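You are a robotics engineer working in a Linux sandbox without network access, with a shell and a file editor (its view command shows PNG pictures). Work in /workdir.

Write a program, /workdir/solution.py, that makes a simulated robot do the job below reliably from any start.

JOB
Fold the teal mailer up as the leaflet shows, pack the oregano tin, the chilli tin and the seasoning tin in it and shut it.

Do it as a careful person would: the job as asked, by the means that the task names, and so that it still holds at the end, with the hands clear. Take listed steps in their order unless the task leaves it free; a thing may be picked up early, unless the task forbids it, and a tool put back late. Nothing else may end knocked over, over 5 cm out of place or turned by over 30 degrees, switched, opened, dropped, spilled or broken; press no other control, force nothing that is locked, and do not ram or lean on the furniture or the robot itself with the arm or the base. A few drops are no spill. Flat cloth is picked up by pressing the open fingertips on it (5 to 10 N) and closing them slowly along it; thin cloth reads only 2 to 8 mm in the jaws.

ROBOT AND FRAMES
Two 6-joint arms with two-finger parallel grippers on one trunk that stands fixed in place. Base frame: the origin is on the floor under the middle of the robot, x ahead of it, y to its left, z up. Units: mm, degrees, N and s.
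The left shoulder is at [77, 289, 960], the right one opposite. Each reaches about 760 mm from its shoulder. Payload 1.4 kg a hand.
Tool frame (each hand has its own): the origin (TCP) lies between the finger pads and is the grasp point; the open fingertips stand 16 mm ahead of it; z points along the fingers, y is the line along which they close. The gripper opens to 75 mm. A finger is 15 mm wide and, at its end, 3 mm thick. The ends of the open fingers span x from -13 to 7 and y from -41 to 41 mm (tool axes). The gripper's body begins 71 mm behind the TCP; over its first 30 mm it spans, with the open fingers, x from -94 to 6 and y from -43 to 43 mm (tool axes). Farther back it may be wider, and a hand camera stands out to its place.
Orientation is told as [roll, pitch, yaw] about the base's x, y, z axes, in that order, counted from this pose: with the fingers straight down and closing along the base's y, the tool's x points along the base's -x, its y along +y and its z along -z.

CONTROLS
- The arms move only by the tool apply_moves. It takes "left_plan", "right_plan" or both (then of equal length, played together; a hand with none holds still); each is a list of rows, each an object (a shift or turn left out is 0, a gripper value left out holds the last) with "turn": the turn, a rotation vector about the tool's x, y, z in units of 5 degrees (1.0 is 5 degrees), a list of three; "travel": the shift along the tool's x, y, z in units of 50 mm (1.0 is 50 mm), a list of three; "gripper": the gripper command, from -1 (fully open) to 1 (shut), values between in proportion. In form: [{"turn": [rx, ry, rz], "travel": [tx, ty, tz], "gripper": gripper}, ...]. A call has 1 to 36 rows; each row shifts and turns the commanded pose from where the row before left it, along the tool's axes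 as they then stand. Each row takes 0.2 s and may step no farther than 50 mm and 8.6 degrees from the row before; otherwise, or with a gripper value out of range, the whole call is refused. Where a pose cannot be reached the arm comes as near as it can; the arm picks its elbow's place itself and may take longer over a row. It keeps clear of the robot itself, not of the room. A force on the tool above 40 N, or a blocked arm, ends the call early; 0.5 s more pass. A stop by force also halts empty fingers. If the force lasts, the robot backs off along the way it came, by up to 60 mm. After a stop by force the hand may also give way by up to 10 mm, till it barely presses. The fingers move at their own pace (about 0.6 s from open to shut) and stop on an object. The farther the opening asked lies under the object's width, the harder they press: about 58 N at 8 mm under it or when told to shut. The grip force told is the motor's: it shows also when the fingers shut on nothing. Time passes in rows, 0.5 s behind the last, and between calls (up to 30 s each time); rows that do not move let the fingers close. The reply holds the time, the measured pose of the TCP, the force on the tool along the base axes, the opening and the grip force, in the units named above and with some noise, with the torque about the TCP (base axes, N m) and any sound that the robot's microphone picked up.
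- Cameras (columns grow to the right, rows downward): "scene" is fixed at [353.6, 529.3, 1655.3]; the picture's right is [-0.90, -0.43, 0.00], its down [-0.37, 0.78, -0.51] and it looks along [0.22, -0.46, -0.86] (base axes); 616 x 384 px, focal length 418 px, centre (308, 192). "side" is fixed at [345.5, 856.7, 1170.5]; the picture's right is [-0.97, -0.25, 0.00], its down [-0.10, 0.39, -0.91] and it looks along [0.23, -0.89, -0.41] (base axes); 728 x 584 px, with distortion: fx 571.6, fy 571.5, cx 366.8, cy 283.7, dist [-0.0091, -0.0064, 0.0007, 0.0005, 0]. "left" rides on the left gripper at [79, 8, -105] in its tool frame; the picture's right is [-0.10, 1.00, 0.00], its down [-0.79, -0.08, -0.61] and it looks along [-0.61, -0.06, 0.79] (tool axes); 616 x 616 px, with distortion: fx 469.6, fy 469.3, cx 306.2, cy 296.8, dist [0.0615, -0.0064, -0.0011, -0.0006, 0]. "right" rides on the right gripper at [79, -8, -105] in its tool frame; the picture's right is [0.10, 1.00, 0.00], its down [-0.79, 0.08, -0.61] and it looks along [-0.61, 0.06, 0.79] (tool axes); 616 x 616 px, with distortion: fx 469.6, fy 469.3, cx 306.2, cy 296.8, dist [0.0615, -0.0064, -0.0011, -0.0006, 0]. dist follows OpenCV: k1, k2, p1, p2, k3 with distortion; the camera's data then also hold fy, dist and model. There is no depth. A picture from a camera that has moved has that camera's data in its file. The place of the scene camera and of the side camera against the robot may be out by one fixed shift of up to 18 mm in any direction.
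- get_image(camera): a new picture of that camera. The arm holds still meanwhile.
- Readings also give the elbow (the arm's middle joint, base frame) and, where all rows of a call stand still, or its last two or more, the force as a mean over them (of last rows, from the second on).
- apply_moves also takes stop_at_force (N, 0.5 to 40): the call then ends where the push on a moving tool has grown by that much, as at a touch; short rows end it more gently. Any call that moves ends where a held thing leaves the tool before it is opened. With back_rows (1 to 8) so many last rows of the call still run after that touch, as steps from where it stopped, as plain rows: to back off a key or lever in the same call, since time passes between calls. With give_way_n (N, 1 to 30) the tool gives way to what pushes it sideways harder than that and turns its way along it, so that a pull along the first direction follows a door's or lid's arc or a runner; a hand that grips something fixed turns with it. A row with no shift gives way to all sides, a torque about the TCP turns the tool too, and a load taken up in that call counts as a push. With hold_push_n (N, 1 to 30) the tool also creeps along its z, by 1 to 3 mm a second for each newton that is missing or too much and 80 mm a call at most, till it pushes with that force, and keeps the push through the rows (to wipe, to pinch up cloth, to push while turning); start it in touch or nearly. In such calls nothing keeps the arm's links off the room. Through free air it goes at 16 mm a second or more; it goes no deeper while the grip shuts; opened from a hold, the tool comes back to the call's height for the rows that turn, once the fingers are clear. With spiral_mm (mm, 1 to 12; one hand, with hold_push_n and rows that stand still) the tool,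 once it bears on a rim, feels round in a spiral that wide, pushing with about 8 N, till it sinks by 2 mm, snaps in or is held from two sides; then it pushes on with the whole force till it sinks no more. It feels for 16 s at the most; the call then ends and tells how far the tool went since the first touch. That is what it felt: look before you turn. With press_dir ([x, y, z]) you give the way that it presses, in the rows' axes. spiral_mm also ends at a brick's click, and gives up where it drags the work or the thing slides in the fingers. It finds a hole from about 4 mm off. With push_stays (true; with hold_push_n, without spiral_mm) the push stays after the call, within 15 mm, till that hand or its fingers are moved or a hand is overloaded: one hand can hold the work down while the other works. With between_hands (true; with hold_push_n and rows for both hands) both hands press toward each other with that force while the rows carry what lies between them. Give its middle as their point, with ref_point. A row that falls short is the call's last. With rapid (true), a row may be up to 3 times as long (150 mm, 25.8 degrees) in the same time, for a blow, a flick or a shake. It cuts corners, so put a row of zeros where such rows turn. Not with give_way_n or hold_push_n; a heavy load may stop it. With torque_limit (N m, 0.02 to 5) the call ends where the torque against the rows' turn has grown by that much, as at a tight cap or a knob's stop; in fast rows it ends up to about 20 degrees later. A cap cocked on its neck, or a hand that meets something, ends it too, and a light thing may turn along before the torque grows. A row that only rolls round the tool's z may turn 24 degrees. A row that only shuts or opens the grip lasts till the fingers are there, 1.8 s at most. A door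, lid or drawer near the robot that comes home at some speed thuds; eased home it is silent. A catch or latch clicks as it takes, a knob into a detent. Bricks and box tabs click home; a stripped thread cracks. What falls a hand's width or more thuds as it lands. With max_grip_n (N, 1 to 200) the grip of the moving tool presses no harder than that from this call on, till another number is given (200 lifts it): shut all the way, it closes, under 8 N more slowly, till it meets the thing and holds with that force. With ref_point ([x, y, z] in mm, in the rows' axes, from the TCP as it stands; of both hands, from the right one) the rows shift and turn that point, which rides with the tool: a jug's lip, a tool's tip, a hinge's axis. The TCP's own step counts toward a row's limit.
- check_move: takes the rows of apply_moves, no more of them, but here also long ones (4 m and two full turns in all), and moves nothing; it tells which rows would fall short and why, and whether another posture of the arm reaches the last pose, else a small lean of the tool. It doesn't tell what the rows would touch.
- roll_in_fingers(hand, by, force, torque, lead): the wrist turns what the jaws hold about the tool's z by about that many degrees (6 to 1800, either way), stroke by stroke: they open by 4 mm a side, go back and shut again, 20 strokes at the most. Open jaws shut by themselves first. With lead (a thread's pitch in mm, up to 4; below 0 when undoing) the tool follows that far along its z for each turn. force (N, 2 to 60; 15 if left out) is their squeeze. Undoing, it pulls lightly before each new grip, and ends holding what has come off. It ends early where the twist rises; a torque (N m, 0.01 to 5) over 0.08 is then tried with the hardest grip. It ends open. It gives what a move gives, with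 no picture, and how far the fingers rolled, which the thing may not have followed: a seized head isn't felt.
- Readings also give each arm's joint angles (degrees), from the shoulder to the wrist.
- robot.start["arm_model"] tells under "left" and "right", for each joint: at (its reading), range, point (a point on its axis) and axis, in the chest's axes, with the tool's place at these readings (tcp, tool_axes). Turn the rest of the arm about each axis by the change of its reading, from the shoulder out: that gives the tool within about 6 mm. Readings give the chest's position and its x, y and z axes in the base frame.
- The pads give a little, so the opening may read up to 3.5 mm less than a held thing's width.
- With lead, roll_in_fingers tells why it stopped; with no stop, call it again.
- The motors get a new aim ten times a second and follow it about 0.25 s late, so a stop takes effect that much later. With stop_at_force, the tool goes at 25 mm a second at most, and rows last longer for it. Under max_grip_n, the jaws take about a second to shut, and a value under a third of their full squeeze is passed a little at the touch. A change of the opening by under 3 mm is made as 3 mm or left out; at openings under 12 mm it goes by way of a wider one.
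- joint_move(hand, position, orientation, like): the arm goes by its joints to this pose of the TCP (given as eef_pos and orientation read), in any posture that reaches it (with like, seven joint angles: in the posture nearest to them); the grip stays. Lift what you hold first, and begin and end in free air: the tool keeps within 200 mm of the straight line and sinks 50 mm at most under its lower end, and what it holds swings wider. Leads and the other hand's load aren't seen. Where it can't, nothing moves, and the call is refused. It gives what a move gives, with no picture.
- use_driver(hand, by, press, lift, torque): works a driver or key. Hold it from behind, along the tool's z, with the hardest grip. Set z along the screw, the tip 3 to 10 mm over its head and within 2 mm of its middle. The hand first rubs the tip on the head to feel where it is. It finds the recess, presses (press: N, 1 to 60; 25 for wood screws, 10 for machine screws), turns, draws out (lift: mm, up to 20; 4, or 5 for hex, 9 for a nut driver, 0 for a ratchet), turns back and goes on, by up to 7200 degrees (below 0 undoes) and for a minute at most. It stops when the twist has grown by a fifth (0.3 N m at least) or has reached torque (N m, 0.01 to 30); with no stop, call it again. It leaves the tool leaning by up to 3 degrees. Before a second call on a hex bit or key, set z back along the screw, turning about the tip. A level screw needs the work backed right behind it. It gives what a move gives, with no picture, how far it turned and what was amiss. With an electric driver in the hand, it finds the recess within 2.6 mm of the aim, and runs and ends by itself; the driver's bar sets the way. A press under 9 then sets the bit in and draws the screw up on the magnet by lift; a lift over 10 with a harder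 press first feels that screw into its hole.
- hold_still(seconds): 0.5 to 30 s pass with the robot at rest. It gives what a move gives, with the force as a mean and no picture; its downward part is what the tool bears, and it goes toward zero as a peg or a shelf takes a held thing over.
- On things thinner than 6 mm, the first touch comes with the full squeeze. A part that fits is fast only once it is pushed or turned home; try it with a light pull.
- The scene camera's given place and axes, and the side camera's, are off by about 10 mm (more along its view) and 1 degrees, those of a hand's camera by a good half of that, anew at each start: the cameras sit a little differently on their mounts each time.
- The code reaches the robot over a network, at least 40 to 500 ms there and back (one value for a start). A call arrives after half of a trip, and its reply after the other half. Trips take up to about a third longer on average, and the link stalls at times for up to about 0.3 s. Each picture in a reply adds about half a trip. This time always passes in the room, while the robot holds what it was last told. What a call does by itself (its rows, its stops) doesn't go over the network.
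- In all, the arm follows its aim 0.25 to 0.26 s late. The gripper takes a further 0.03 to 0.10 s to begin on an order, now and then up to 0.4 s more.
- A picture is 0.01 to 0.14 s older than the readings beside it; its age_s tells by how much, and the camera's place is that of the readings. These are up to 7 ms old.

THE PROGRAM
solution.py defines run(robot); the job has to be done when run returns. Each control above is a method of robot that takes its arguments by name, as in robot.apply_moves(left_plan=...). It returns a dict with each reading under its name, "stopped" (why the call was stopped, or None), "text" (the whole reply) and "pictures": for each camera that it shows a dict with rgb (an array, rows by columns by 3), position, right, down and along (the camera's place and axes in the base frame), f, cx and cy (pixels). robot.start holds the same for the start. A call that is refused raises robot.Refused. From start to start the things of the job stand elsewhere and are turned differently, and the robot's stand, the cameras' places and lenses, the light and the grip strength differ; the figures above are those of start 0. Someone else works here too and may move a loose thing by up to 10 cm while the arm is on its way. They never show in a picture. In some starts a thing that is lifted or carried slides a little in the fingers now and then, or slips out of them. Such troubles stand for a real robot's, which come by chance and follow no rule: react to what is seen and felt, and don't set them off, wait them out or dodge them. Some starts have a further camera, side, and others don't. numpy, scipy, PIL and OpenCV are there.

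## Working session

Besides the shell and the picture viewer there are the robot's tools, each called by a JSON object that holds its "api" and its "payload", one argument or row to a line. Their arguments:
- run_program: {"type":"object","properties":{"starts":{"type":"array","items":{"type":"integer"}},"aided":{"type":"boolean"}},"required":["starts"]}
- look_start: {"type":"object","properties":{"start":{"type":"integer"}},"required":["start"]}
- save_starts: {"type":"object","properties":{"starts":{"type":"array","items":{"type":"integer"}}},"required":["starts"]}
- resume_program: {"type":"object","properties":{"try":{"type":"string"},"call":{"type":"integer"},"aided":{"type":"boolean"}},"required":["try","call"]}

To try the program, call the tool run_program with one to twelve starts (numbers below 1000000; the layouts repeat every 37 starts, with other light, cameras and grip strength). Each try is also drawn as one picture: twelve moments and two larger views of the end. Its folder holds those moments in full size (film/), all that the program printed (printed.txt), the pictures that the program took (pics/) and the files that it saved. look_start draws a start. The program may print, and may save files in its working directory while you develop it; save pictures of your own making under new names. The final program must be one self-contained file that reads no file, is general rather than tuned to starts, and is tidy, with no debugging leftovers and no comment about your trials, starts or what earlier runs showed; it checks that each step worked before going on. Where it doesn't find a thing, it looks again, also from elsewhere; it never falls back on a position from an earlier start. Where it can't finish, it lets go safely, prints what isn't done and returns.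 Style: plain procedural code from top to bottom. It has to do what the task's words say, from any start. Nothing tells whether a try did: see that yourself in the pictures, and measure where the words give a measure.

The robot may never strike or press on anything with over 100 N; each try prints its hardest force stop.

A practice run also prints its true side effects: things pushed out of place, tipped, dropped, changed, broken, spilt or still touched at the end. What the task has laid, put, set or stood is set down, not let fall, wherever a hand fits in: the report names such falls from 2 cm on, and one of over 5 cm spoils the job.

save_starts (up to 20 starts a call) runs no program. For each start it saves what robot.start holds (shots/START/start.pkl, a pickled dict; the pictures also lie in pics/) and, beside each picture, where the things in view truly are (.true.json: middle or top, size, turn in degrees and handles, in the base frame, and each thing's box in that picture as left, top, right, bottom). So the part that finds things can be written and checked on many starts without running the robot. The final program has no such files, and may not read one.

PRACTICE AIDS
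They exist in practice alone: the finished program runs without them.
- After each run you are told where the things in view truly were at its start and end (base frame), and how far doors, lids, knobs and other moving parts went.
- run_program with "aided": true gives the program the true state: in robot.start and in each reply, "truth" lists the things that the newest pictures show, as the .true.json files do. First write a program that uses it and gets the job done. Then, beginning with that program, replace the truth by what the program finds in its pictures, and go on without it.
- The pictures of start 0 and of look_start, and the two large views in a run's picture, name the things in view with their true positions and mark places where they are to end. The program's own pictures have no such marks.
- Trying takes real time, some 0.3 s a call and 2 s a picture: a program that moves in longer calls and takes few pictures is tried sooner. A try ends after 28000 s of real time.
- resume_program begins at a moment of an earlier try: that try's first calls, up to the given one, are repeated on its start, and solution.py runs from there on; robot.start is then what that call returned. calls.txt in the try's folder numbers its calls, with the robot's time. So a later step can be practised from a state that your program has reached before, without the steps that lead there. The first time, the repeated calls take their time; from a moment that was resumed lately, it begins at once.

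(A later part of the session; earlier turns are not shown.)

{"api": "run_program", "payload": {
  "starts": [57,40,42,43,45,46,48,86,51,53],
  "aided": true
}}

```text
start 57: the program ran to its end; ended at 1656 s after 668 calls; force stops 0; side effects: none; picture: runs/071_start57/film.png
truly, at the start (base frame, mm): teal mailer middle [327.0, 234.0, 741.0], turned -112.0 degrees; oregano tin middle [565.0, -231.0, 753.0], turned 38.0 degrees; teal mailer inside top [331.0, 233.0, 743.0], turned -112.0 degrees; chilli tin middle [525.0, -164.0, 753.0], turned 21.0 degrees; seasoning tin middle [485.0, -97.0, 753.0], turned 35.0 degrees; teal mailer right outer wall middle [278.0, 114.0, 741.0], turned to -0.0 degrees (shut 90.0, open 0.0); teal mailer right wall top middle [264.0, 81.0, 741.0], turned to 0.0 degrees (shut 90.0, open 0.0); teal mailer right back ear middle [364.0, 88.0, 741.0], turned to 0.0 degrees (shut 90.0, open 0.0); teal mailer right inner wall middle [251.0, 50.0, 741.0], turned to 0.0 degrees (shut 90.0, open 0.0); teal mailer right front ear middle [198.0, 156.0, 741.0], turned to -0.0 degrees (shut 90.0, open 0.0); teal mailer back wall middle [411.0, 200.0, 741.0], turned to -0.0 degrees (shut 90.0, open 0.0); teal mailer front wall middle [243.0, 268.0, 741.0], turned to 0.0 degrees (shut 90.0, open 0.0); teal mailer right lid wing middle [452.0, 64.0, 741.0], turned to 0.0 degrees (shut 90.0, open 0.0); teal mailer lid middle [493.0, 166.0, 741.0], turned to -0.0 degrees (shut 90.0, open 0.0); teal mailer left outer wall middle [376.0, 354.0, 741.0], turned to -0.0 degrees (shut 90.0, open 0.0); teal mailer left back ear middle [455.0, 312.0, 741.0], turned to 0.0 degrees (shut 90.0, open 0.0)
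truly, at the end (base frame, mm): teal mailer middle [391.0, 91.0, 741.0], turned -75.0 degrees; oregano tin middle [393.0, 138.0, 752.0], turned 51.0 degrees; teal mailer inside top [395.0, 92.0, 743.0], turned -75.0 degrees; chilli tin middle [417.0, 52.0, 752.0], turned 18.0 degrees; seasoning tin middle [375.0, 86.0, 752.0], turned 27.0 degrees; teal mailer left wall top middle [366.0, 182.0, 805.0], turned to 82.3 degrees (shut 90.0, open 0.0); teal mailer left outer wall middle [365.0, 186.0, 773.0], turned to 89.6 degrees (shut 90.0, open 0.0); teal mailer left back ear middle [397.0, 191.0, 771.0], turned to 89.5 degrees (shut 90.0, open 0.0); teal mailer left inner wall middle [367.0, 179.0, 774.0], turned to 97.0 degrees (shut 90.0, open 0.0); teal mailer left front ear middle [334.0, 173.0, 772.0], turned to 89.5 degrees (shut 90.0, open 0.0); teal mailer left lid wing middle [369.0, 175.0, 779.0], turned to 89.8 degrees (shut 90.0, open 0.0); narrow packing tray middle [525.0, -164.0, 745.0], turned 31.0 degrees; teal mailer lid middle [392.0, 91.0, 802.0], turned to 91.2 degrees (shut 90.0, open 0.0); letter p block middle [532.0, 783.0, 753.0], turned -98.0 degrees; teal mailer back wall middle [448.0, 106.0, 773.0], turned to 91.1 degrees (shut 90.0, open 0.0); teal mailer right front ear middle [385.0, -10.0, 772.0], turned to 89.5 degrees (shut 90.0, open 0.0)
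truly, parts that move: teal mailer right outer wall turns from 90 (shut) to 0 (open) degrees: -0 at the start, -0 to 90.5 on the way, 89.6 at the end; teal mailer right wall top turns from 90 (shut) to 0 (open) degrees: 0 at the start, 0 to 98.3 on the way, 83.4 at the end; teal mailer right back ear turns from 90 (shut) to 0 (open) degrees: 0 at the start, -9.7 to 143 on the way, 89.5 at the end; teal mailer right inner wall turns from 90 (shut) to 0 (open) degrees: 0 at the start, 0 to 110.5 on the way, 95.9 at the end; teal mailer right front ear turns from 90 (shut) to 0 (open) degrees: -0 at the start, -27.9 to 156.6 on the way, 89.5 at the end; teal mailer back wall turns from 90 (shut) to 0 (open) degrees: -0 at the start, -0 to 144.6 on the way, 91.1 at the end; teal mailer front wall turns from 90 (shut) to 0 (open) degrees: 0 at the start, 0 to 147 on the way, 89.3 at the end; teal mailer right lid wing turns from 90 (shut) to 0 (open) degrees: 0 at the start, 0 to 151.2 on the way, 89.1 at the end
The mailer is folded, packed and shut.
M[391  91 741] y-75 t0 back=91 beL=90 beR~90 feL=90 feR=90 front~89 inL=97 inR~96 lid=91 outL=90 outR~90 topL=82 topR~83 tuck~88 wL=90 wR~89

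start 40: the program ran to its end; ended at 1233 s after 488 calls; force stops 1, the hardest at 165 N; side effects: none; picture: runs/071_start40/film.png
truly, at the start (base frame, mm): teal mailer middle [309.0, 145.0, 741.0], turned -46.0 degrees; oregano tin middle [435.0, -172.0, 753.0], turned -57.0 degrees; teal mailer inside top [312.0, 148.0, 743.0], turned -46.0 degrees; chilli tin middle [506.0, -139.0, 753.0], turned -74.0 degrees; seasoning tin middle [576.0, -105.0, 753.0], turned -60.0 degrees; teal mailer front wall middle [245.0, 83.0, 741.0], turned to 0.0 degrees (shut 90.0, open 0.0); teal mailer back wall middle [375.0, 208.0, 741.0], turned to -0.0 degrees (shut 90.0, open 0.0); teal mailer left outer wall middle [219.0, 239.0, 741.0], turned to -0.0 degrees (shut 90.0, open 0.0); teal mailer right front ear middle [329.0, -4.0, 741.0], turned to -0.0 degrees (shut 90.0, open 0.0); teal mailer left front ear middle [161.0, 170.0, 741.0], turned to -0.0 degrees (shut 90.0, open 0.0); teal mailer left back ear middle [289.0, 294.0, 741.0], turned to 0.0 degrees (shut 90.0, open 0.0); teal mailer right outer wall middle [400.0, 52.0, 741.0], turned to -0.0 degrees (shut 90.0, open 0.0); teal mailer left wall top middle [195.0, 264.0, 741.0], turned to -0.0 degrees (shut 90.0, open 0.0); teal mailer right back ear middle [458.0, 120.0, 741.0], turned to 0.0 degrees (shut 90.0, open 0.0); teal mailer right wall top middle [424.0, 27.0, 741.0], turned to 0.0 degrees (shut 90.0, open 0.0); teal mailer left inner wall middle [171.0, 288.0, 741.0], turned to 0.0 degrees (shut 90.0, open 0.0)
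truly, at the end (base frame, mm): teal mailer middle [487.0, 117.0, 741.0], turned -83.0 degrees; oregano tin middle [433.0, -169.0, 753.0], turned -58.0 degrees; teal mailer inside top [491.0, 118.0, 743.0], turned -83.0 degrees; chilli tin middle [506.0, -139.0, 753.0], turned -74.0 degrees; seasoning tin middle [576.0, -105.0, 753.0], turned -60.0 degrees; teal mailer left wall top middle [476.0, 212.0, 804.0], turned to 93.7 degrees (shut 90.0, open 0.0); teal mailer left front ear middle [444.0, 208.0, 772.0], turned to 89.5 degrees (shut 90.0, open 0.0); teal mailer left lid wing middle [547.0, 236.0, 861.0], turned to -0.0 degrees (shut 90.0, open 0.0); teal mailer left outer wall middle [476.0, 215.0, 773.0], turned to 89.6 degrees (shut 90.0, open 0.0); teal mailer left inner wall middle [477.0, 208.0, 773.0], turned to 85.6 degrees (shut 90.0, open 0.0); narrow packing tray middle [506.0, -139.0, 745.0], turned -64.0 degrees; teal mailer left back ear middle [509.0, 216.0, 772.0], turned to 89.5 degrees (shut 90.0, open 0.0); letter r block middle [544.0, 705.0, 753.0], turned -176.0 degrees; letter a block middle [544.0, 765.0, 753.0], turned 168.0 degrees; teal mailer front wall middle [429.0, 111.0, 773.0], turned to 89.7 degrees (shut 90.0, open 0.0); letter s block middle [606.0, 733.0, 753.0], turned -77.0 degrees
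truly, parts that move: teal mailer front wall turns from 90 (shut) to 0 (open) degrees: 0 at the start, 0 to 144.5 on the way, 89.7 at the end; teal mailer back wall turns from 90 (shut) to 0 (open) degrees: -0 at the start, -0 to 146.3 on the way, 89.8 at the end; teal mailer left outer wall turns from 90 (shut) to 0 (open) degrees: -0 at the start, -0 to 90.5 on the way, 89.6 at the end; teal mailer right front ear turns from 90 (shut) to 0 (open) degrees: -0 at the start, -22.5 to 152 on the way, 89.5 at the end; teal mailer left front ear turns from 90 (shut) to 0 (open) degrees: -0 at the start, -22.5 to 152.4 on the way, 89.5 at the end; teal mailer left back ear turns from 90 (shut) to 0 (open) degrees: 0 at the start, -27.8 to 156.4 on the way, 89.5 at the end; teal mailer right outer wall turns from 90 (shut) to 0 (open) degrees: -0 at the start, -0 to 90.5 on the way, 89.6 at the end; teal mailer left wall top turns from 90 (shut) to 0 (open) degrees: -0 at the start, -0 to 99.5 on the way, 93.7 at the end
Setback in packing the tins: the mailer does not look as it should.
Setback in packing the tins: the right hand does not get to the mailer.
Setback in packing the tins: the right hand does not get to the mailer.
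Setback in packing the tins: the right hand does not get to the mailer.
Not done: packing the tins, folding in the right wing of the lid, folding in the left wing of the lid, bending the tuck flap, shutting the lid.
M[487 117 741] y-83 t0 back~90 beL=90 beR~90 feL=90 feR~90 front=90 inL=86 inR~93 lid~-13 outL=90 outR~90 topL=94 topR~86

start 42: the program ran to its end; ended at 1203 s after 494 calls; force stops 1, the hardest at 64 N; side effects: none; picture: runs/071_start42/film.png
truly, at the start (base frame, mm): teal mailer middle [403.0, 215.0, 741.0], turned -89.0 degrees; oregano tin middle [541.0, -92.0, 753.0], turned -133.0 degrees; teal mailer inside top [407.0, 215.0, 743.0], turned -89.0 degrees; chilli tin middle [591.0, -152.0, 753.0], turned -150.0 degrees; seasoning tin middle [641.0, -212.0, 753.0], turned -136.0 degrees; teal mailer front wall middle [313.0, 213.0, 741.0], turned to 0.0 degrees (shut 90.0, open 0.0); teal mailer right front ear middle [317.0, 92.0, 741.0], turned to -0.0 degrees (shut 90.0, open 0.0); teal mailer left front ear middle [311.0, 334.0, 741.0], turned to -0.0 degrees (shut 90.0, open 0.0); teal mailer right outer wall middle [406.0, 85.0, 741.0], turned to -0.0 degrees (shut 90.0, open 0.0); teal mailer left outer wall middle [400.0, 345.0, 741.0], turned to -0.0 degrees (shut 90.0, open 0.0); teal mailer back wall middle [493.0, 217.0, 741.0], turned to -0.0 degrees (shut 90.0, open 0.0); teal mailer right wall top middle [407.0, 50.0, 741.0], turned to 0.0 degrees (shut 90.0, open 0.0); teal mailer left wall top middle [399.0, 380.0, 741.0], turned to 0.0 degrees (shut 90.0, open 0.0); teal mailer right back ear middle [495.0, 96.0, 741.0], turned to 0.0 degrees (shut 90.0, open 0.0); teal mailer left back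 ear middle [489.0, 338.0, 741.0], turned to 0.0 degrees (shut 90.0, open 0.0); teal mailer right inner wall middle [408.0, 16.0, 741.0], turned to 0.0 degrees (shut 90.0, open 0.0)
truly, at the end (base frame, mm): teal mailer middle [494.0, 145.0, 741.0], turned -87.0 degrees; oregano tin middle [538.0, -91.0, 753.0], turned -133.0 degrees; teal mailer inside top [498.0, 146.0, 743.0], turned -87.0 degrees; chilli tin middle [591.0, -152.0, 753.0], turned -150.0 degrees; seasoning tin middle [641.0, -212.0, 753.0], turned -136.0 degrees; teal mailer left front ear middle [457.0, 239.0, 772.0], turned to 89.5 degrees (shut 90.0, open 0.0); teal mailer left wall top middle [490.0, 241.0, 805.0], turned to 84.3 degrees (shut 90.0, open 0.0); teal mailer left lid wing middle [550.0, 259.0, 863.0], turned to -0.5 degrees (shut 90.0, open 0.0); teal mailer left outer wall middle [490.0, 244.0, 773.0], turned to 89.6 degrees (shut 90.0, open 0.0); teal mailer left inner wall middle [490.0, 237.0, 774.0], turned to 95.0 degrees (shut 90.0, open 0.0); teal mailer left back ear middle [522.0, 242.0, 772.0], turned to 89.5 degrees (shut 90.0, open 0.0); teal mailer front wall middle [435.0, 142.0, 773.0], turned to 89.4 degrees (shut 90.0, open 0.0); teal mailer tuck flap middle [557.0, 149.0, 947.0], turned to -1.0 degrees (shut 90.0, open 0.0); narrow packing tray middle [591.0, -152.0, 745.0], turned -140.0 degrees; teal mailer lid middle [555.0, 148.0, 862.0], turned to -1.0 degrees (shut 90.0, open 0.0)
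truly, parts that move: teal mailer front wall turns from 90 (shut) to 0 (open) degrees: 0 at the start, 0 to 147.3 on the way, 89.4 at the end; teal mailer right front ear turns from 90 (shut) to 0 (open) degrees: -0 at the start, -29.4 to 156.1 on the way, 89.5 at the end; teal mailer left front ear turns from 90 (shut) to 0 (open) degrees: -0 at the start, -29.4 to 159.7 on the way, 89.5 at the end; teal mailer right outer wall turns from 90 (shut) to 0 (open) degrees: -0 at the start, -0 to 90.5 on the way, 89.6 at the end; teal mailer left outer wall turns from 90 (shut) to 0 (open) degrees: -0 at the start, -0 to 90.4 on the way, 89.6 at the end; teal mailer back wall turns from 90 (shut) to 0 (open) degrees: -0 at the start, -0 to 144.5 on the way, 89.8 at the end; teal mailer right wall top turns from 90 (shut) to 0 (open) degrees: 0 at the start, -0.6 to 99.1 on the way, 84.8 at the end; teal mailer left wall top turns from 90 (shut) to 0 (open) degrees: 0 at the start, 0 to 99.3 on the way, 84.3 at the end
Setback in packing the tins: the mailer does not look as it should.
Setback in packing the tins: the right hand does not get to the mailer.
Setback in packing the tins: the right hand does not get to the mailer.
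Setback in packing the tins: the right hand does not get to the mailer.
Not done: packing the tins, folding in the right wing of the lid, folding in the left wing of the lid, bending the tuck flap, shutting the lid.
M[494 145 741] y-87 t0 back~90 beL=90 beR~90 feL=90 feR~90 front=89 inL=95 inR~94 outL=90 outR~90 topL=84 topR~85

start 43: the program ran to its end; ended at 1305 s after 581 calls; force stops 1, the hardest at 106 N; side effects: gift oregano was dropped, not set down; oregano tin was let fall 21 cm into its place; picture: runs/071_start43/film.png
truly, at the start (base frame, mm): teal mailer middle [449.0, 67.0, 741.0], turned -105.0 degrees; oregano tin middle [701.0, -291.0, 753.0], turned 63.0 degrees; teal mailer inside top [452.0, 66.0, 743.0], turned -105.0 degrees; chilli tin middle [637.0, -247.0, 753.0], turned 46.0 degrees; seasoning tin middle [572.0, -203.0, 753.0], turned 60.0 degrees; teal mailer front wall middle [361.0, 90.0, 741.0], turned to -0.0 degrees (shut 90.0, open 0.0); teal mailer left front ear middle [393.0, 207.0, 741.0], turned to -0.0 degrees (shut 90.0, open 0.0); teal mailer right front ear middle [332.0, -28.0, 741.0], turned to -0.0 degrees (shut 90.0, open 0.0); teal mailer left outer wall middle [482.0, 193.0, 741.0], turned to -0.0 degrees (shut 90.0, open 0.0); teal mailer right outer wall middle [416.0, -59.0, 741.0], turned to -0.0 degrees (shut 90.0, open 0.0); teal mailer left wall top middle [490.0, 226.0, 741.0], turned to 0.0 degrees (shut 90.0, open 0.0); teal mailer right inner wall middle [398.0, -126.0, 741.0], turned to 0.0 degrees (shut 90.0, open 0.0); teal mailer right wall top middle [407.0, -93.0, 741.0], turned to 0.0 degrees (shut 90.0, open 0.0); teal mailer back wall middle [536.0, 44.0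, 741.0], turned to -0.0 degrees (shut 90.0, open 0.0); teal mailer left inner wall middle [499.0, 259.0, 741.0], turned to 0.0 degrees (shut 90.0, open 0.0); teal mailer left back ear middle [566.0, 161.0, 741.0], turned to 0.0 degrees (shut 90.0, open 0.0)
truly, at the end (base frame, mm): teal mailer middle [505.0, 56.0, 741.0], turned -95.0 degrees; oregano tin middle [480.0, 97.0, 752.0], turned -1.0 degrees; teal mailer inside top [509.0, 56.0, 743.0], turned -95.0 degrees; chilli tin middle [637.0, -247.0, 753.0], turned 46.0 degrees; seasoning tin middle [572.0, -203.0, 753.0], turned 60.0 degrees; teal mailer left front ear middle [480.0, 154.0, 771.0], turned to 89.5 degrees (shut 90.0, open 0.0); teal mailer left wall top middle [513.0, 151.0, 805.0], turned to 86.4 degrees (shut 90.0, open 0.0); teal mailer left outer wall middle [513.0, 155.0, 773.0], turned to 89.6 degrees (shut 90.0, open 0.0); narrow packing tray middle [637.0, -247.0, 745.0], turned 56.0 degrees; teal mailer left inner wall middle [512.0, 148.0, 774.0], turned to 92.9 degrees (shut 90.0, open 0.0); teal mailer left lid wing middle [585.0, 160.0, 861.0], turned to -0.0 degrees (shut 90.0, open 0.0); teal mailer right wall top middle [497.0, -38.0, 805.0], turned to 88.4 degrees (shut 90.0, open 0.0); teal mailer right front ear middle [464.0, -36.0, 771.0], turned to 89.5 degrees (shut 90.0, open 0.0); teal mailer right lid wing middle [566.0, -59.0, 862.0], turned to 1.2 degrees (shut 90.0, open 0.0); teal mailer left back ear middle [546.0, 148.0, 772.0], turned to 89.5 degrees (shut 90.0, open 0.0); teal mailer right outer wall middle [496.0, -42.0, 773.0], turned to 89.6 degrees (shut 90.0, open 0.0)
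truly, parts that move: teal mailer front wall turns from 90 (shut) to 0 (open) degrees: -0 at the start, -0 to 145.3 on the way, 90.4 at the end; teal mailer left front ear turns from 90 (shut) to 0 (open) degrees: -0 at the start, -25 to 164 on the way, 89.5 at the end; teal mailer right front ear turns from 90 (shut) to 0 (open) degrees: -0 at the start, -25 to 155.6 on the way, 89.5 at the end; teal mailer left outer wall turns from 90 (shut) to 0 (open) degrees: -0 at the start, -0 to 90.4 on the way, 89.6 at the end; teal mailer right outer wall turns from 90 (shut) to 0 (open) degrees: -0 at the start, -0 to 90.5 on the way, 89.6 at the end; teal mailer left wall top turns from 90 (shut) to 0 (open) degrees: 0 at the start, 0 to 99.3 on the way, 86.4 at the end; teal mailer right inner wall turns from 90 (shut) to 0 (open) degrees: 0 at the start, -0.5 to 108.8 on the way, 90.9 at the end; teal mailer right wall top turns from 90 (shut) to 0 (open) degrees: 0 at the start, -0.6 to 98.9 on the way, 88.4 at the end
Setback in packing the tins: the right hand does not get to the mailer.
Setback in packing the tins: the oregano tin cannot be packed.
Setback in packing the tins: the oregano tin cannot be packed.
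Setback in packing the tins: the oregano tin cannot be packed.
Not done: packing the tins, folding in the right wing of the lid, folding in the left wing of the lid, bending the tuck flap, shutting the lid.
M[505  56 741] y-95 t0 back~89 beL=90 beR~90 feL=90 feR=90 front~90 inL=93 inR~91 lid~-11 outL=90 outR=90 topL=86 topR=88

start 45: the program ran to its end; ended at 1199 s after 484 calls; force stops 2, the hardest at 104 N; side effects: none; picture: runs/071_start45/film.png
truly, at the start (base frame, mm): teal mailer middle [437.0, 240.0, 741.0], turned -65.0 degrees; oregano tin middle [660.0, -55.0, 753.0], turned 168.0 degrees; teal mailer inside top [441.0, 242.0, 743.0], turned -65.0 degrees; chilli tin middle [635.0, -129.0, 753.0], turned 151.0 degrees; seasoning tin middle [610.0, -203.0, 753.0], turned 165.0 degrees; teal mailer front wall middle [355.0, 202.0, 741.0], turned to 0.0 degrees (shut 90.0, open 0.0); teal mailer left front ear middle [305.0, 312.0, 741.0], turned to -0.0 degrees (shut 90.0, open 0.0); teal mailer left outer wall middle [382.0, 358.0, 741.0], turned to -0.0 degrees (shut 90.0, open 0.0); teal mailer right front ear middle [407.0, 93.0, 741.0], turned to -0.0 degrees (shut 90.0, open 0.0); teal mailer left wall top middle [367.0, 390.0, 741.0], turned to 0.0 degrees (shut 90.0, open 0.0); teal mailer right outer wall middle [492.0, 122.0, 741.0], turned to -0.0 degrees (shut 90.0, open 0.0); teal mailer left inner wall middle [353.0, 421.0, 741.0], turned to 0.0 degrees (shut 90.0, open 0.0); teal mailer back wall middle [519.0, 279.0, 741.0], turned to -0.0 degrees (shut 90.0, open 0.0); teal mailer left back ear middle [466.0, 388.0, 741.0], turned to 0.0 degrees (shut 90.0, open 0.0); teal mailer right wall top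 middle [507.0, 91.0, 741.0], turned to 0.0 degrees (shut 90.0, open 0.0); teal mailer right back ear middle [569.0, 168.0, 741.0], turned to 0.0 degrees (shut 90.0, open 0.0)
truly, at the end (base frame, mm): teal mailer middle [323.0, 232.0, 741.0], turned -168.0 degrees; oregano tin middle [658.0, -55.0, 753.0], turned 168.0 degrees; teal mailer inside top [324.0, 228.0, 743.0], turned -168.0 degrees; chilli tin middle [636.0, -130.0, 753.0], turned 150.0 degrees; seasoning tin middle [610.0, -203.0, 753.0], turned 165.0 degrees; teal mailer front wall middle [311.0, 290.0, 773.0], turned to 89.5 degrees (shut 90.0, open 0.0); teal mailer left front ear middle [410.0, 283.0, 772.0], turned to 89.5 degrees (shut 90.0, open 0.0); teal mailer left wall top middle [416.0, 251.0, 805.0], turned to 81.8 degrees (shut 90.0, open 0.0); teal mailer right front ear middle [223.0, 245.0, 772.0], turned to 89.5 degrees (shut 90.0, open 0.0); teal mailer tuck flap middle [334.0, 178.0, 947.0], turned to 0.3 degrees (shut 90.0, open 0.0); teal mailer left inner wall middle [413.0, 250.0, 774.0], turned to 97.5 degrees (shut 90.0, open 0.0); teal mailer right wall top middle [230.0, 212.0, 805.0], turned to 81.8 degrees (shut 90.0, open 0.0); teal mailer left outer wall middle [420.0, 252.0, 773.0], turned to 89.6 degrees (shut 90.0, open 0.0); teal mailer lid middle [335.0, 176.0, 862.0], turned to 0.7 degrees (shut 90.0, open 0.0); teal mailer right inner wall middle [234.0, 213.0, 774.0], turned to 97.5 degrees (shut 90.0, open 0.0); teal mailer right outer wall middle [227.0, 212.0, 773.0], turned to 89.6 degrees (shut 90.0, open 0.0)
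truly, parts that move: teal mailer front wall turns from 90 (shut) to 0 (open) degrees: 0 at the start, 0 to 146.9 on the way, 89.5 at the end; teal mailer left front ear turns from 90 (shut) to 0 (open) degrees: -0 at the start, -27.9 to 168.2 on the way, 89.5 at the end; teal mailer left outer wall turns from 90 (shut) to 0 (open) degrees: -0 at the start, -0 to 90.4 on the way, 89.6 at the end; teal mailer right front ear turns from 90 (shut) to 0 (open) degrees: -0 at the start, -27.9 to 154 on the way, 89.5 at the end; teal mailer left wall top turns from 90 (shut) to 0 (open) degrees: 0 at the start, 0 to 98.8 on the way, 81.8 at the end; teal mailer right outer wall turns from 90 (shut) to 0 (open) degrees: -0 at the start, -0 to 90.5 on the way, 89.6 at the end; teal mailer left inner wall turns from 90 (shut) to 0 (open) degrees: 0 at the start, 0 to 108.4 on the way, 97.5 at the end; teal mailer back wall turns from 90 (shut) to 0 (open) degrees: -0 at the start, -0 to 144 on the way, 90.7 at the end
Setback in packing the tins: the mailer does not look as it should.
Setback in packing the tins: the right hand does not get to the mailer.
Setback in packing the tins: the right hand does not get to the mailer.
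Setback in packing the tins: the right hand does not get to the mailer.
Not done: packing the tins, folding in the right wing of the lid, folding in the left wing of the lid, bending the tuck flap, shutting the lid.
M[323 232 741] y-168 t0 back~91 beL~90 beR~90 feL=90 feR=90 front=90 inL=98 inR=98 outL=90 outR=90 topL=82 topR=82

start 46: the program ran to its end; ended at 1214 s after 517 calls; force stops 1, the hardest at 73 N; side effects: none; picture: runs/071_start46/film.png
truly, at the start (base frame, mm): teal mailer middle [419.0, 217.0, 741.0], turned -64.0 degrees; oregano tin middle [599.0, -138.0, 753.0], turned 89.0 degrees; teal mailer inside top [423.0, 219.0, 743.0], turned -64.0 degrees; chilli tin middle [522.0, -126.0, 753.0], turned 72.0 degrees; seasoning tin middle [445.0, -115.0, 753.0], turned 86.0 degrees; teal mailer front wall middle [338.0, 177.0, 741.0], turned to 0.0 degrees (shut 90.0, open 0.0); teal mailer left front ear middle [286.0, 286.0, 741.0], turned to -0.0 degrees (shut 90.0, open 0.0); teal mailer right front ear middle [393.0, 69.0, 741.0], turned to -0.0 degrees (shut 90.0, open 0.0); teal mailer left outer wall middle [362.0, 334.0, 741.0], turned to -0.0 degrees (shut 90.0, open 0.0); teal mailer right outer wall middle [477.0, 100.0, 741.0], turned to -0.0 degrees (shut 90.0, open 0.0); teal mailer back wall middle [501.0, 257.0, 741.0], turned to -0.0 degrees (shut 90.0, open 0.0); teal mailer left wall top middle [347.0, 365.0, 741.0], turned to 0.0 degrees (shut 90.0, open 0.0); teal mailer right wall top middle [492.0, 69.0, 741.0], turned to 0.0 degrees (shut 90.0, open 0.0); teal mailer left back ear middle [446.0, 365.0, 741.0], turned to 0.0 degrees (shut 90.0, open 0.0); teal mailer right back ear middle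 [553.0, 148.0, 741.0], turned to 0.0 degrees (shut 90.0, open 0.0); teal mailer left inner wall middle [331.0, 396.0, 741.0], turned to 0.0 degrees (shut 90.0, open 0.0)
truly, at the end (base frame, mm): teal mailer middle [413.0, 267.0, 741.0], turned -80.0 degrees; oregano tin middle [603.0, -155.0, 753.0], turned 88.0 degrees; teal mailer inside top [417.0, 268.0, 743.0], turned -80.0 degrees; chilli tin middle [522.0, -126.0, 753.0], turned 72.0 degrees; seasoning tin middle [445.0, -115.0, 753.0], turned 86.0 degrees; teal mailer left lid wing middle [459.0, 387.0, 862.0], turned to -0.2 degrees (shut 90.0, open 0.0); teal mailer left wall top middle [397.0, 361.0, 805.0], turned to 90.4 degrees (shut 90.0, open 0.0); teal mailer left front ear middle [365.0, 356.0, 772.0], turned to 89.5 degrees (shut 90.0, open 0.0); teal mailer left outer wall middle [397.0, 364.0, 773.0], turned to 89.6 degrees (shut 90.0, open 0.0); teal mailer left inner wall middle [398.0, 357.0, 773.0], turned to 89.0 degrees (shut 90.0, open 0.0); teal mailer left back ear middle [429.0, 367.0, 771.0], turned to 89.5 degrees (shut 90.0, open 0.0); teal mailer tuck flap middle [489.0, 280.0, 946.0], turned to -0.7 degrees (shut 90.0, open 0.0); teal mailer lid middle [478.0, 278.0, 862.0], turned to -7.5 degrees (shut 90.0, open 0.0); teal mailer front wall middle [355.0, 257.0, 773.0], turned to 89.9 degrees (shut 90.0, open 0.0); teal mailer back wall middle [471.0, 277.0, 773.0], turned to 90.5 degrees (shut 90.0, open 0.0); teal mailer right wall top middle [430.0, 174.0, 805.0], turned to 86.5 degrees (shut 90.0, open 0.0)
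truly, parts that move: teal mailer front wall turns from 90 (shut) to 0 (open) degrees: 0 at the start, 0 to 145.7 on the way, 89.9 at the end; teal mailer left front ear turns from 90 (shut) to 0 (open) degrees: -0 at the start, -26 to 158.6 on the way, 89.5 at the end; teal mailer right front ear turns from 90 (shut) to 0 (open) degrees: -0 at the start, -26 to 155 on the way, 89.5 at the end; teal mailer left outer wall turns from 90 (shut) to 0 (open) degrees: -0 at the start, -0 to 90.5 on the way, 89.6 at the end; teal mailer right outer wall turns from 90 (shut) to 0 (open) degrees: -0 at the start, -0 to 90.5 on the way, 89.6 at the end; teal mailer back wall turns from 90 (shut) to 0 (open) degrees: -0 at the start, -0 to 144.9 on the way, 90.5 at the end; teal mailer left wall top turns from 90 (shut) to 0 (open) degrees: 0 at the start, 0 to 99.4 on the way, 90.4 at the end; teal mailer right wall top turns from 90 (shut) to 0 (open) degrees: 0 at the start, -0.2 to 95.3 on the way, 86.5 at the end
Setback in packing the tins: the mailer does not look as it should.
Setback in packing the tins: the right hand does not get to the mailer.
Setback in packing the tins: the right hand does not get to the mailer.
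Setback in packing the tins: the right hand does not get to the mailer.
Not done: packing the tins, folding in the right wing of the lid, folding in the left wing of the lid, bending the tuck flap, shutting the lid.
M[413 267 741] y-80 t0 back=90 beL=90 beR~90 feL=90 feR~90 front=90 inL=89 inR~93 lid=-8 outL=90 outR~90 topL=90 topR=86

start 48: the program ran to its end; ended at 1585 s after 657 calls; force stops 0; side effects: none; picture: runs/071_start48/film.png
truly, at the start (base frame, mm): teal mailer middle [380.0, 200.0, 741.0], turned -69.0 degrees; oregano tin middle [526.0, -162.0, 753.0], turned -132.0 degrees; teal mailer inside top [384.0, 202.0, 743.0], turned -69.0 degrees; chilli tin middle [577.0, -221.0, 753.0], turned -149.0 degrees; seasoning tin middle [629.0, -280.0, 753.0], turned -135.0 degrees; teal mailer front wall middle [296.0, 167.0, 741.0], turned to 0.0 degrees (shut 90.0, open 0.0); teal mailer right front ear middle [341.0, 55.0, 741.0], turned to -0.0 degrees (shut 90.0, open 0.0); teal mailer right outer wall middle [428.0, 79.0, 741.0], turned to -0.0 degrees (shut 90.0, open 0.0); teal mailer right wall top middle [440.0, 47.0, 741.0], turned to 0.0 degrees (shut 90.0, open 0.0); teal mailer left front ear middle [253.0, 281.0, 741.0], turned to -0.0 degrees (shut 90.0, open 0.0); teal mailer right inner wall middle [453.0, 15.0, 741.0], turned to 0.0 degrees (shut 90.0, open 0.0); teal mailer back wall middle [465.0, 233.0, 741.0], turned to -0.0 degrees (shut 90.0, open 0.0); teal mailer right back ear middle [507.0, 120.0, 741.0], turned to 0.0 degrees (shut 90.0, open 0.0); teal mailer left outer wall middle [333.0, 321.0, 741.0], turned to -0.0 degrees (shut 90.0, open 0.0); teal mailer left wall top middle [320.0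, 354.0, 741.0], turned to 0.0 degrees (shut 90.0, open 0.0); teal mailer left back ear middle [419.0, 346.0, 741.0], turned to 0.0 degrees (shut 90.0, open 0.0)
truly, at the end (base frame, mm): teal mailer middle [388.0, 95.0, 741.0], turned -68.0 degrees; oregano tin middle [386.0, 144.0, 752.0], turned -128.0 degrees; teal mailer inside top [392.0, 97.0, 743.0], turned -68.0 degrees; chilli tin middle [420.0, 57.0, 752.0], turned -130.0 degrees; seasoning tin middle [375.0, 87.0, 752.0], turned -114.0 degrees; teal mailer left wall top middle [353.0, 183.0, 805.0], turned to 82.4 degrees (shut 90.0, open 0.0); teal mailer left back ear middle [383.0, 195.0, 771.0], turned to 89.5 degrees (shut 90.0, open 0.0); teal mailer left outer wall middle [351.0, 186.0, 773.0], turned to 89.6 degrees (shut 90.0, open 0.0); teal mailer left inner wall middle [354.0, 180.0, 774.0], turned to 96.9 degrees (shut 90.0, open 0.0); teal mailer left lid wing middle [356.0, 176.0, 779.0], turned to 89.5 degrees (shut 90.0, open 0.0); teal mailer left front ear middle [322.0, 171.0, 772.0], turned to 89.5 degrees (shut 90.0, open 0.0); narrow packing tray middle [578.0, -220.0, 745.0], turned -139.0 degrees; teal mailer lid middle [389.0, 95.0, 802.0], turned to 91.2 degrees (shut 90.0, open 0.0); teal mailer back wall middle [443.0, 117.0, 773.0], turned to 91.1 degrees (shut 90.0, open 0.0); letter p block middle [582.0, 733.0, 753.0], turned -98.0 degrees; teal mailer right front ear middle [393.0, -6.0, 772.0], turned to 89.5 degrees (shut 90.0, open 0.0)
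truly, parts that move: teal mailer front wall turns from 90 (shut) to 0 (open) degrees: 0 at the start, 0 to 144.2 on the way, 89.3 at the end; teal mailer right front ear turns from 90 (shut) to 0 (open) degrees: -0 at the start, -21.9 to 153.1 on the way, 89.5 at the end; teal mailer right outer wall turns from 90 (shut) to 0 (open) degrees: -0 at the start, -0 to 90.5 on the way, 89.6 at the end; teal mailer right wall top turns from 90 (shut) to 0 (open) degrees: 0 at the start, 0 to 98.4 on the way, 88.9 at the end; teal mailer left front ear turns from 90 (shut) to 0 (open) degrees: -0 at the start, -21.9 to 162.4 on the way, 89.5 at the end; teal mailer right inner wall turns from 90 (shut) to 0 (open) degrees: 0 at the start, 0 to 111.1 on the way, 90.4 at the end; teal mailer back wall turns from 90 (shut) to 0 (open) degrees: -0 at the start, -0 to 145.1 on the way, 91.1 at the end; teal mailer right back ear turns from 90 (shut) to 0 (open) degrees: 0 at the start, -9.8 to 143.9 on the way, 89.5 at the end
The mailer is folded, packed and shut.
M[388  95 741] y-68 t0 back=91 beL=90 beR~90 feL=90 feR=90 front~89 inL=97 inR~90 lid=91 outL=90 outR~90 topL=82 topR~89 tuck~88 wL=90 wR~89

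start 86: the program ran to its end; ended at 1508 s after 616 calls; force stops 0; side effects: none; picture: runs/071_start86/film.png
truly, at the start (base frame, mm): teal mailer middle [379.0, 58.0, 741.0], turned -66.0 degrees; oregano tin middle [316.0, -319.0, 753.0], turned -66.0 degrees; teal mailer inside top [383.0, 60.0, 743.0], turned -66.0 degrees; chilli tin middle [390.0, -296.0, 753.0], turned -83.0 degrees; seasoning tin middle [465.0, -273.0, 753.0], turned -69.0 degrees; teal mailer front wall middle [297.0, 21.0, 741.0], turned to 0.0 degrees (shut 90.0, open 0.0); teal mailer left front ear middle [248.0, 132.0, 741.0], turned to -0.0 degrees (shut 90.0, open 0.0); teal mailer left outer wall middle [326.0, 177.0, 741.0], turned to -0.0 degrees (shut 90.0, open 0.0); narrow packing tray middle [390.0, -296.0, 745.0], turned -73.0 degrees; teal mailer left wall top middle [312.0, 209.0, 741.0], turned to 0.0 degrees (shut 90.0, open 0.0); teal mailer right front ear middle [348.0, -89.0, 741.0], turned to -0.0 degrees (shut 90.0, open 0.0); teal mailer left inner wall middle [297.0, 240.0, 741.0], turned to 0.0 degrees (shut 90.0, open 0.0); teal mailer back wall middle [462.0, 96.0, 741.0], turned to -0.0 degrees (shut 90.0, open 0.0); teal mailer right outer wall middle [433.0, -60.0, 741.0], turned to -0.0 degrees (shut 90.0, open 0.0); teal mailer left back ear middle [411.0, 206.0, 741.0], turned to 0.0 degrees (shut 90.0, open 0.0); teal mailer right wall top middle [447.0, -92.0, 741.0], turned to 0.0 degrees (shut 90.0, open 0.0)
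truly, at the end (base frame, mm): teal mailer middle [411.0, 79.0, 741.0], turned -72.0 degrees; oregano tin middle [408.0, 129.0, 752.0], turned 14.0 degrees; teal mailer inside top [415.0, 81.0, 743.0], turned -72.0 degrees; chilli tin middle [435.0, 37.0, 752.0], turned -62.0 degrees; seasoning tin middle [393.0, 74.0, 752.0], turned -56.0 degrees; narrow packing tray middle [390.0, -296.0, 745.0], turned -73.0 degrees; teal mailer left wall top middle [381.0, 170.0, 805.0], turned to 81.9 degrees (shut 90.0, open 0.0); teal mailer left outer wall middle [380.0, 173.0, 773.0], turned to 89.6 degrees (shut 90.0, open 0.0); teal mailer left back ear middle [412.0, 180.0, 771.0], turned to 89.5 degrees (shut 90.0, open 0.0); teal mailer left inner wall middle [382.0, 166.0, 774.0], turned to 97.3 degrees (shut 90.0, open 0.0); letter p block middle [582.0, 633.0, 753.0], turned -98.0 degrees; teal mailer left front ear middle [350.0, 159.0, 772.0], turned to 89.5 degrees (shut 90.0, open 0.0); teal mailer left lid wing middle [385.0, 162.0, 779.0], turned to 90.8 degrees (shut 90.0, open 0.0); letter z block middle [582.0, 697.0, 753.0], turned -170.0 degrees; letter r block middle [644.0, 605.0, 753.0], turned -176.0 degrees; letter a block middle [644.0, 665.0, 753.0], turned 168.0 degrees
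truly, parts that move: teal mailer front wall turns from 90 (shut) to 0 (open) degrees: 0 at the start, 0 to 145.1 on the way, 89.3 at the end; teal mailer left front ear turns from 90 (shut) to 0 (open) degrees: -0 at the start, -24.3 to 158.1 on the way, 89.5 at the end; teal mailer left outer wall turns from 90 (shut) to 0 (open) degrees: -0 at the start, -0 to 90.4 on the way, 89.6 at the end; teal mailer left wall top turns from 90 (shut) to 0 (open) degrees: 0 at the start, 0 to 99.2 on the way, 81.9 at the end; teal mailer right front ear turns from 90 (shut) to 0 (open) degrees: -0 at the start, -24.3 to 155.8 on the way, 89.5 at the end; teal mailer left inner wall turns from 90 (shut) to 0 (open) degrees: 0 at the start, 0 to 108.3 on the way, 97.3 at the end; teal mailer back wall turns from 90 (shut) to 0 (open) degrees: -0 at the start, -0 to 145.2 on the way, 91.1 at the end; teal mailer right outer wall turns from 90 (shut) to 0 (open) degrees: -0 at the start, -0 to 90.5 on the way, 89.6 at the end
The mailer is folded, packed and shut.
M[411  79 741] y-72 t0 back~91 beL=90 beR~90 feL=90 feR=90 front~89 inL=97 inR~98 lid=91 outL=90 outR~90 topL=82 topR=82 tuck~88 wL=91 wR~89

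start 51: the program ran to its end; ended at 1868 s after 680 calls; force stops 1, the hardest at 110 N; side effects: none; picture: runs/071_start51/film.png
truly, at the start (base frame, mm): teal mailer middle [417.0, 237.0, 741.0], turned -113.0 degrees; oregano tin middle [510.0, -122.0, 753.0], turned -136.0 degrees; teal mailer inside top [421.0, 235.0, 743.0], turned -113.0 degrees; chilli tin middle [557.0, -184.0, 753.0], turned -153.0 degrees; seasoning tin middle [603.0, -247.0, 753.0], turned -139.0 degrees; teal mailer right front ear middle [288.0, 160.0, 741.0], turned to -0.0 degrees (shut 90.0, open 0.0); teal mailer right outer wall middle [366.0, 117.0, 741.0], turned to -0.0 degrees (shut 90.0, open 0.0); teal mailer right wall top middle [353.0, 85.0, 741.0], turned to 0.0 degrees (shut 90.0, open 0.0); teal mailer right inner wall middle [340.0, 53.0, 741.0], turned to 0.0 degrees (shut 90.0, open 0.0); teal mailer front wall middle [334.0, 272.0, 741.0], turned to 0.0 degrees (shut 90.0, open 0.0); teal mailer right back ear middle [452.0, 90.0, 741.0], turned to 0.0 degrees (shut 90.0, open 0.0); teal mailer back wall middle [500.0, 201.0, 741.0], turned to -0.0 degrees (shut 90.0, open 0.0); teal mailer left front ear middle [382.0, 383.0, 741.0], turned to -0.0 degrees (shut 90.0, open 0.0); teal mailer right lid wing middle [540.0, 65.0, 741.0], turned to 0.0 degrees (shut 90.0, open 0.0); teal mailer left outer wall middle [467.0, 356.0, 741.0], turned to -0.0 degrees (shut 90.0, open 0.0); teal mailer lid middle [582.0, 167.0, 741.0], turned to -0.0 degrees (shut 90.0, open 0.0)
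truly, at the end (base frame, mm): teal mailer middle [397.0, 113.0, 741.0], turned -75.0 degrees; oregano tin middle [399.0, 161.0, 752.0], turned -161.0 degrees; teal mailer inside top [401.0, 114.0, 743.0], turned -75.0 degrees; chilli tin middle [419.0, 72.0, 752.0], turned -151.0 degrees; seasoning tin middle [378.0, 109.0, 752.0], turned -130.0 degrees; teal mailer left wall top middle [372.0, 205.0, 805.0], turned to 81.8 degrees (shut 90.0, open 0.0); teal mailer left outer wall middle [371.0, 208.0, 773.0], turned to 89.6 degrees (shut 90.0, open 0.0); teal mailer left back ear middle [403.0, 214.0, 771.0], turned to 89.5 degrees (shut 90.0, open 0.0); teal mailer left inner wall middle [373.0, 202.0, 774.0], turned to 97.5 degrees (shut 90.0, open 0.0); teal mailer left front ear middle [340.0, 197.0, 772.0], turned to 89.5 degrees (shut 90.0, open 0.0); teal mailer left lid wing middle [375.0, 198.0, 779.0], turned to 89.1 degrees (shut 90.0, open 0.0); narrow packing tray middle [557.0, -184.0, 745.0], turned -143.0 degrees; teal mailer lid middle [397.0, 113.0, 802.0], turned to 91.2 degrees (shut 90.0, open 0.0); teal mailer back wall middle [453.0, 129.0, 773.0], turned to 91.1 degrees (shut 90.0, open 0.0); teal mailer tuck flap middle [342.0, 99.0, 772.0], turned to 88.4 degrees (shut 90.0, open 0.0); teal mailer front wall middle [339.0, 98.0, 773.0], turned to 89.3 degrees (shut 90.0, open 0.0)
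truly, parts that move: teal mailer right front ear turns from 90 (shut) to 0 (open) degrees: -0 at the start, -29 to 163.6 on the way, 89.5 at the end; teal mailer right outer wall turns from 90 (shut) to 0 (open) degrees: -0 at the start, -0 to 90.6 on the way, 89.6 at the end; teal mailer right wall top turns from 90 (shut) to 0 (open) degrees: 0 at the start, 0 to 97.8 on the way, 84.5 at the end; teal mailer right inner wall turns from 90 (shut) to 0 (open) degrees: 0 at the start, 0 to 110.4 on the way, 94.8 at the end; teal mailer front wall turns from 90 (shut) to 0 (open) degrees: 0 at the start, 0 to 147.3 on the way, 89.3 at the end; teal mailer right back ear turns from 90 (shut) to 0 (open) degrees: 0 at the start, -20.2 to 144.5 on the way, 89.5 at the end; teal mailer back wall turns from 90 (shut) to 0 (open) degrees: -0 at the start, -0 to 143.6 on the way, 91.1 at the end; teal mailer left front ear turns from 90 (shut) to 0 (open) degrees: -0 at the start, -29 to 163 on the way, 89.5 at the end
Setback in rolling the left side wall over its ears: the mailer does not look as it should.
The mailer is folded, packed and shut.
M[397 113 741] y-75 t0 back=91 beL=90 beR~90 feL=90 feR~90 front=89 inL=98 inR~95 lid=91 outL=90 outR~90 topL=82 topR~84 tuck=88 wL=89 wR~89

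start 53: the program ran to its end; ended at 1612 s after 669 calls; force stops 0; side effects: none; picture: runs/071_start53/film.png
truly, at the start (base frame, mm): teal mailer middle [403.0, 170.0, 741.0], turned -121.0 degrees; oregano tin middle [505.0, -140.0, 753.0], turned -94.0 degrees; teal mailer inside top [407.0, 167.0, 743.0], turned -121.0 degrees; chilli tin middle [581.0, -155.0, 753.0], turned -111.0 degrees; seasoning tin middle [658.0, -171.0, 753.0], turned -97.0 degrees; teal mailer front wall middle [326.0, 216.0, 741.0], turned to 0.0 degrees (shut 90.0, open 0.0); teal mailer right front ear middle [264.0, 112.0, 741.0], turned to -0.0 degrees (shut 90.0, open 0.0); teal mailer right outer wall middle [336.0, 58.0, 741.0], turned to -0.0 degrees (shut 90.0, open 0.0); teal mailer back wall middle [481.0, 123.0, 741.0], turned to -0.0 degrees (shut 90.0, open 0.0); teal mailer right wall top middle [318.0, 29.0, 741.0], turned to 0.0 degrees (shut 90.0, open 0.0); teal mailer left front ear middle [390.0, 319.0, 741.0], turned to -0.0 degrees (shut 90.0, open 0.0); teal mailer left outer wall middle [471.0, 281.0, 741.0], turned to -0.0 degrees (shut 90.0, open 0.0); teal mailer right back ear middle [417.0, 20.0, 741.0], turned to 0.0 degrees (shut 90.0, open 0.0); teal mailer right inner wall middle [300.0, -1.0, 741.0], turned to 0.0 degrees (shut 90.0, open 0.0); teal mailer left wall top middle [489.0, 311.0, 741.0], turned to 0.0 degrees (shut 90.0, open 0.0); teal mailer left back ear middle [543.0, 227.0, 741.0], turned to 0.0 degrees (shut 90.0, open 0.0)
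truly, at the end (base frame, mm): teal mailer middle [387.0, 74.0, 741.0], turned -68.0 degrees; oregano tin middle [384.0, 123.0, 752.0], turned -90.0 degrees; teal mailer inside top [390.0, 75.0, 743.0], turned -68.0 degrees; chilli tin middle [414.0, 34.0, 752.0], turned -101.0 degrees; seasoning tin middle [367.0, 66.0, 752.0], turned -85.0 degrees; teal mailer left wall top middle [351.0, 162.0, 805.0], turned to 81.6 degrees (shut 90.0, open 0.0); teal mailer left back ear middle [380.0, 174.0, 771.0], turned to 89.5 degrees (shut 90.0, open 0.0); teal mailer left outer wall middle [349.0, 165.0, 773.0], turned to 89.6 degrees (shut 90.0, open 0.0); teal mailer left inner wall middle [352.0, 158.0, 775.0], turned to 97.7 degrees (shut 90.0, open 0.0); teal mailer left lid wing middle [354.0, 155.0, 779.0], turned to 89.1 degrees (shut 90.0, open 0.0); teal mailer left front ear middle [320.0, 149.0, 772.0], turned to 89.5 degrees (shut 90.0, open 0.0); narrow packing tray middle [581.0, -164.0, 745.0], turned -98.0 degrees; teal mailer right front ear middle [392.0, -27.0, 772.0], turned to 89.5 degrees (shut 90.0, open 0.0); teal mailer right wall top middle [422.0, -15.0, 805.0], turned to 84.8 degrees (shut 90.0, open 0.0); teal mailer right outer wall middle [424.0, -18.0, 773.0], turned to 89.6 degrees (shut 90.0, open 0.0); teal mailer lid middle [387.0, 74.0, 802.0], turned to 91.2 degrees (shut 90.0, open 0.0)
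truly, parts that move: teal mailer front wall turns from 90 (shut) to 0 (open) degrees: 0 at the start, 0 to 148.2 on the way, 89.3 at the end; teal mailer right front ear turns from 90 (shut) to 0 (open) degrees: -0 at the start, -33 to 154.8 on the way, 89.5 at the end; teal mailer right outer wall turns from 90 (shut) to 0 (open) degrees: -0 at the start, -0 to 90.5 on the way, 89.6 at the end; teal mailer back wall turns from 90 (shut) to 0 (open) degrees: -0 at the start, -0 to 143.8 on the way, 91.1 at the end; teal mailer right wall top turns from 90 (shut) to 0 (open) degrees: 0 at the start, 0 to 98.5 on the way, 84.8 at the end; teal mailer left front ear turns from 90 (shut) to 0 (open) degrees: -0 at the start, -33 to 158.4 on the way, 89.5 at the end; teal mailer left outer wall turns from 90 (shut) to 0 (open) degrees: -0 at the start, -0 to 90.4 on the way, 89.6 at the end; teal mailer right back ear turns from 90 (shut) to 0 (open) degrees: 0 at the start, -20.7 to 149.8 on the way, 89.5 at the end
The mailer is folded, packed and shut.
M[387  74 741] y-68 t0 back~91 beL=90 beR~90 feL=90 feR=90 front~89 inL=98 inR~94 lid=91 outL=90 outR=90 topL=82 topR=85 tuck~88 wL=89 wR~89
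```

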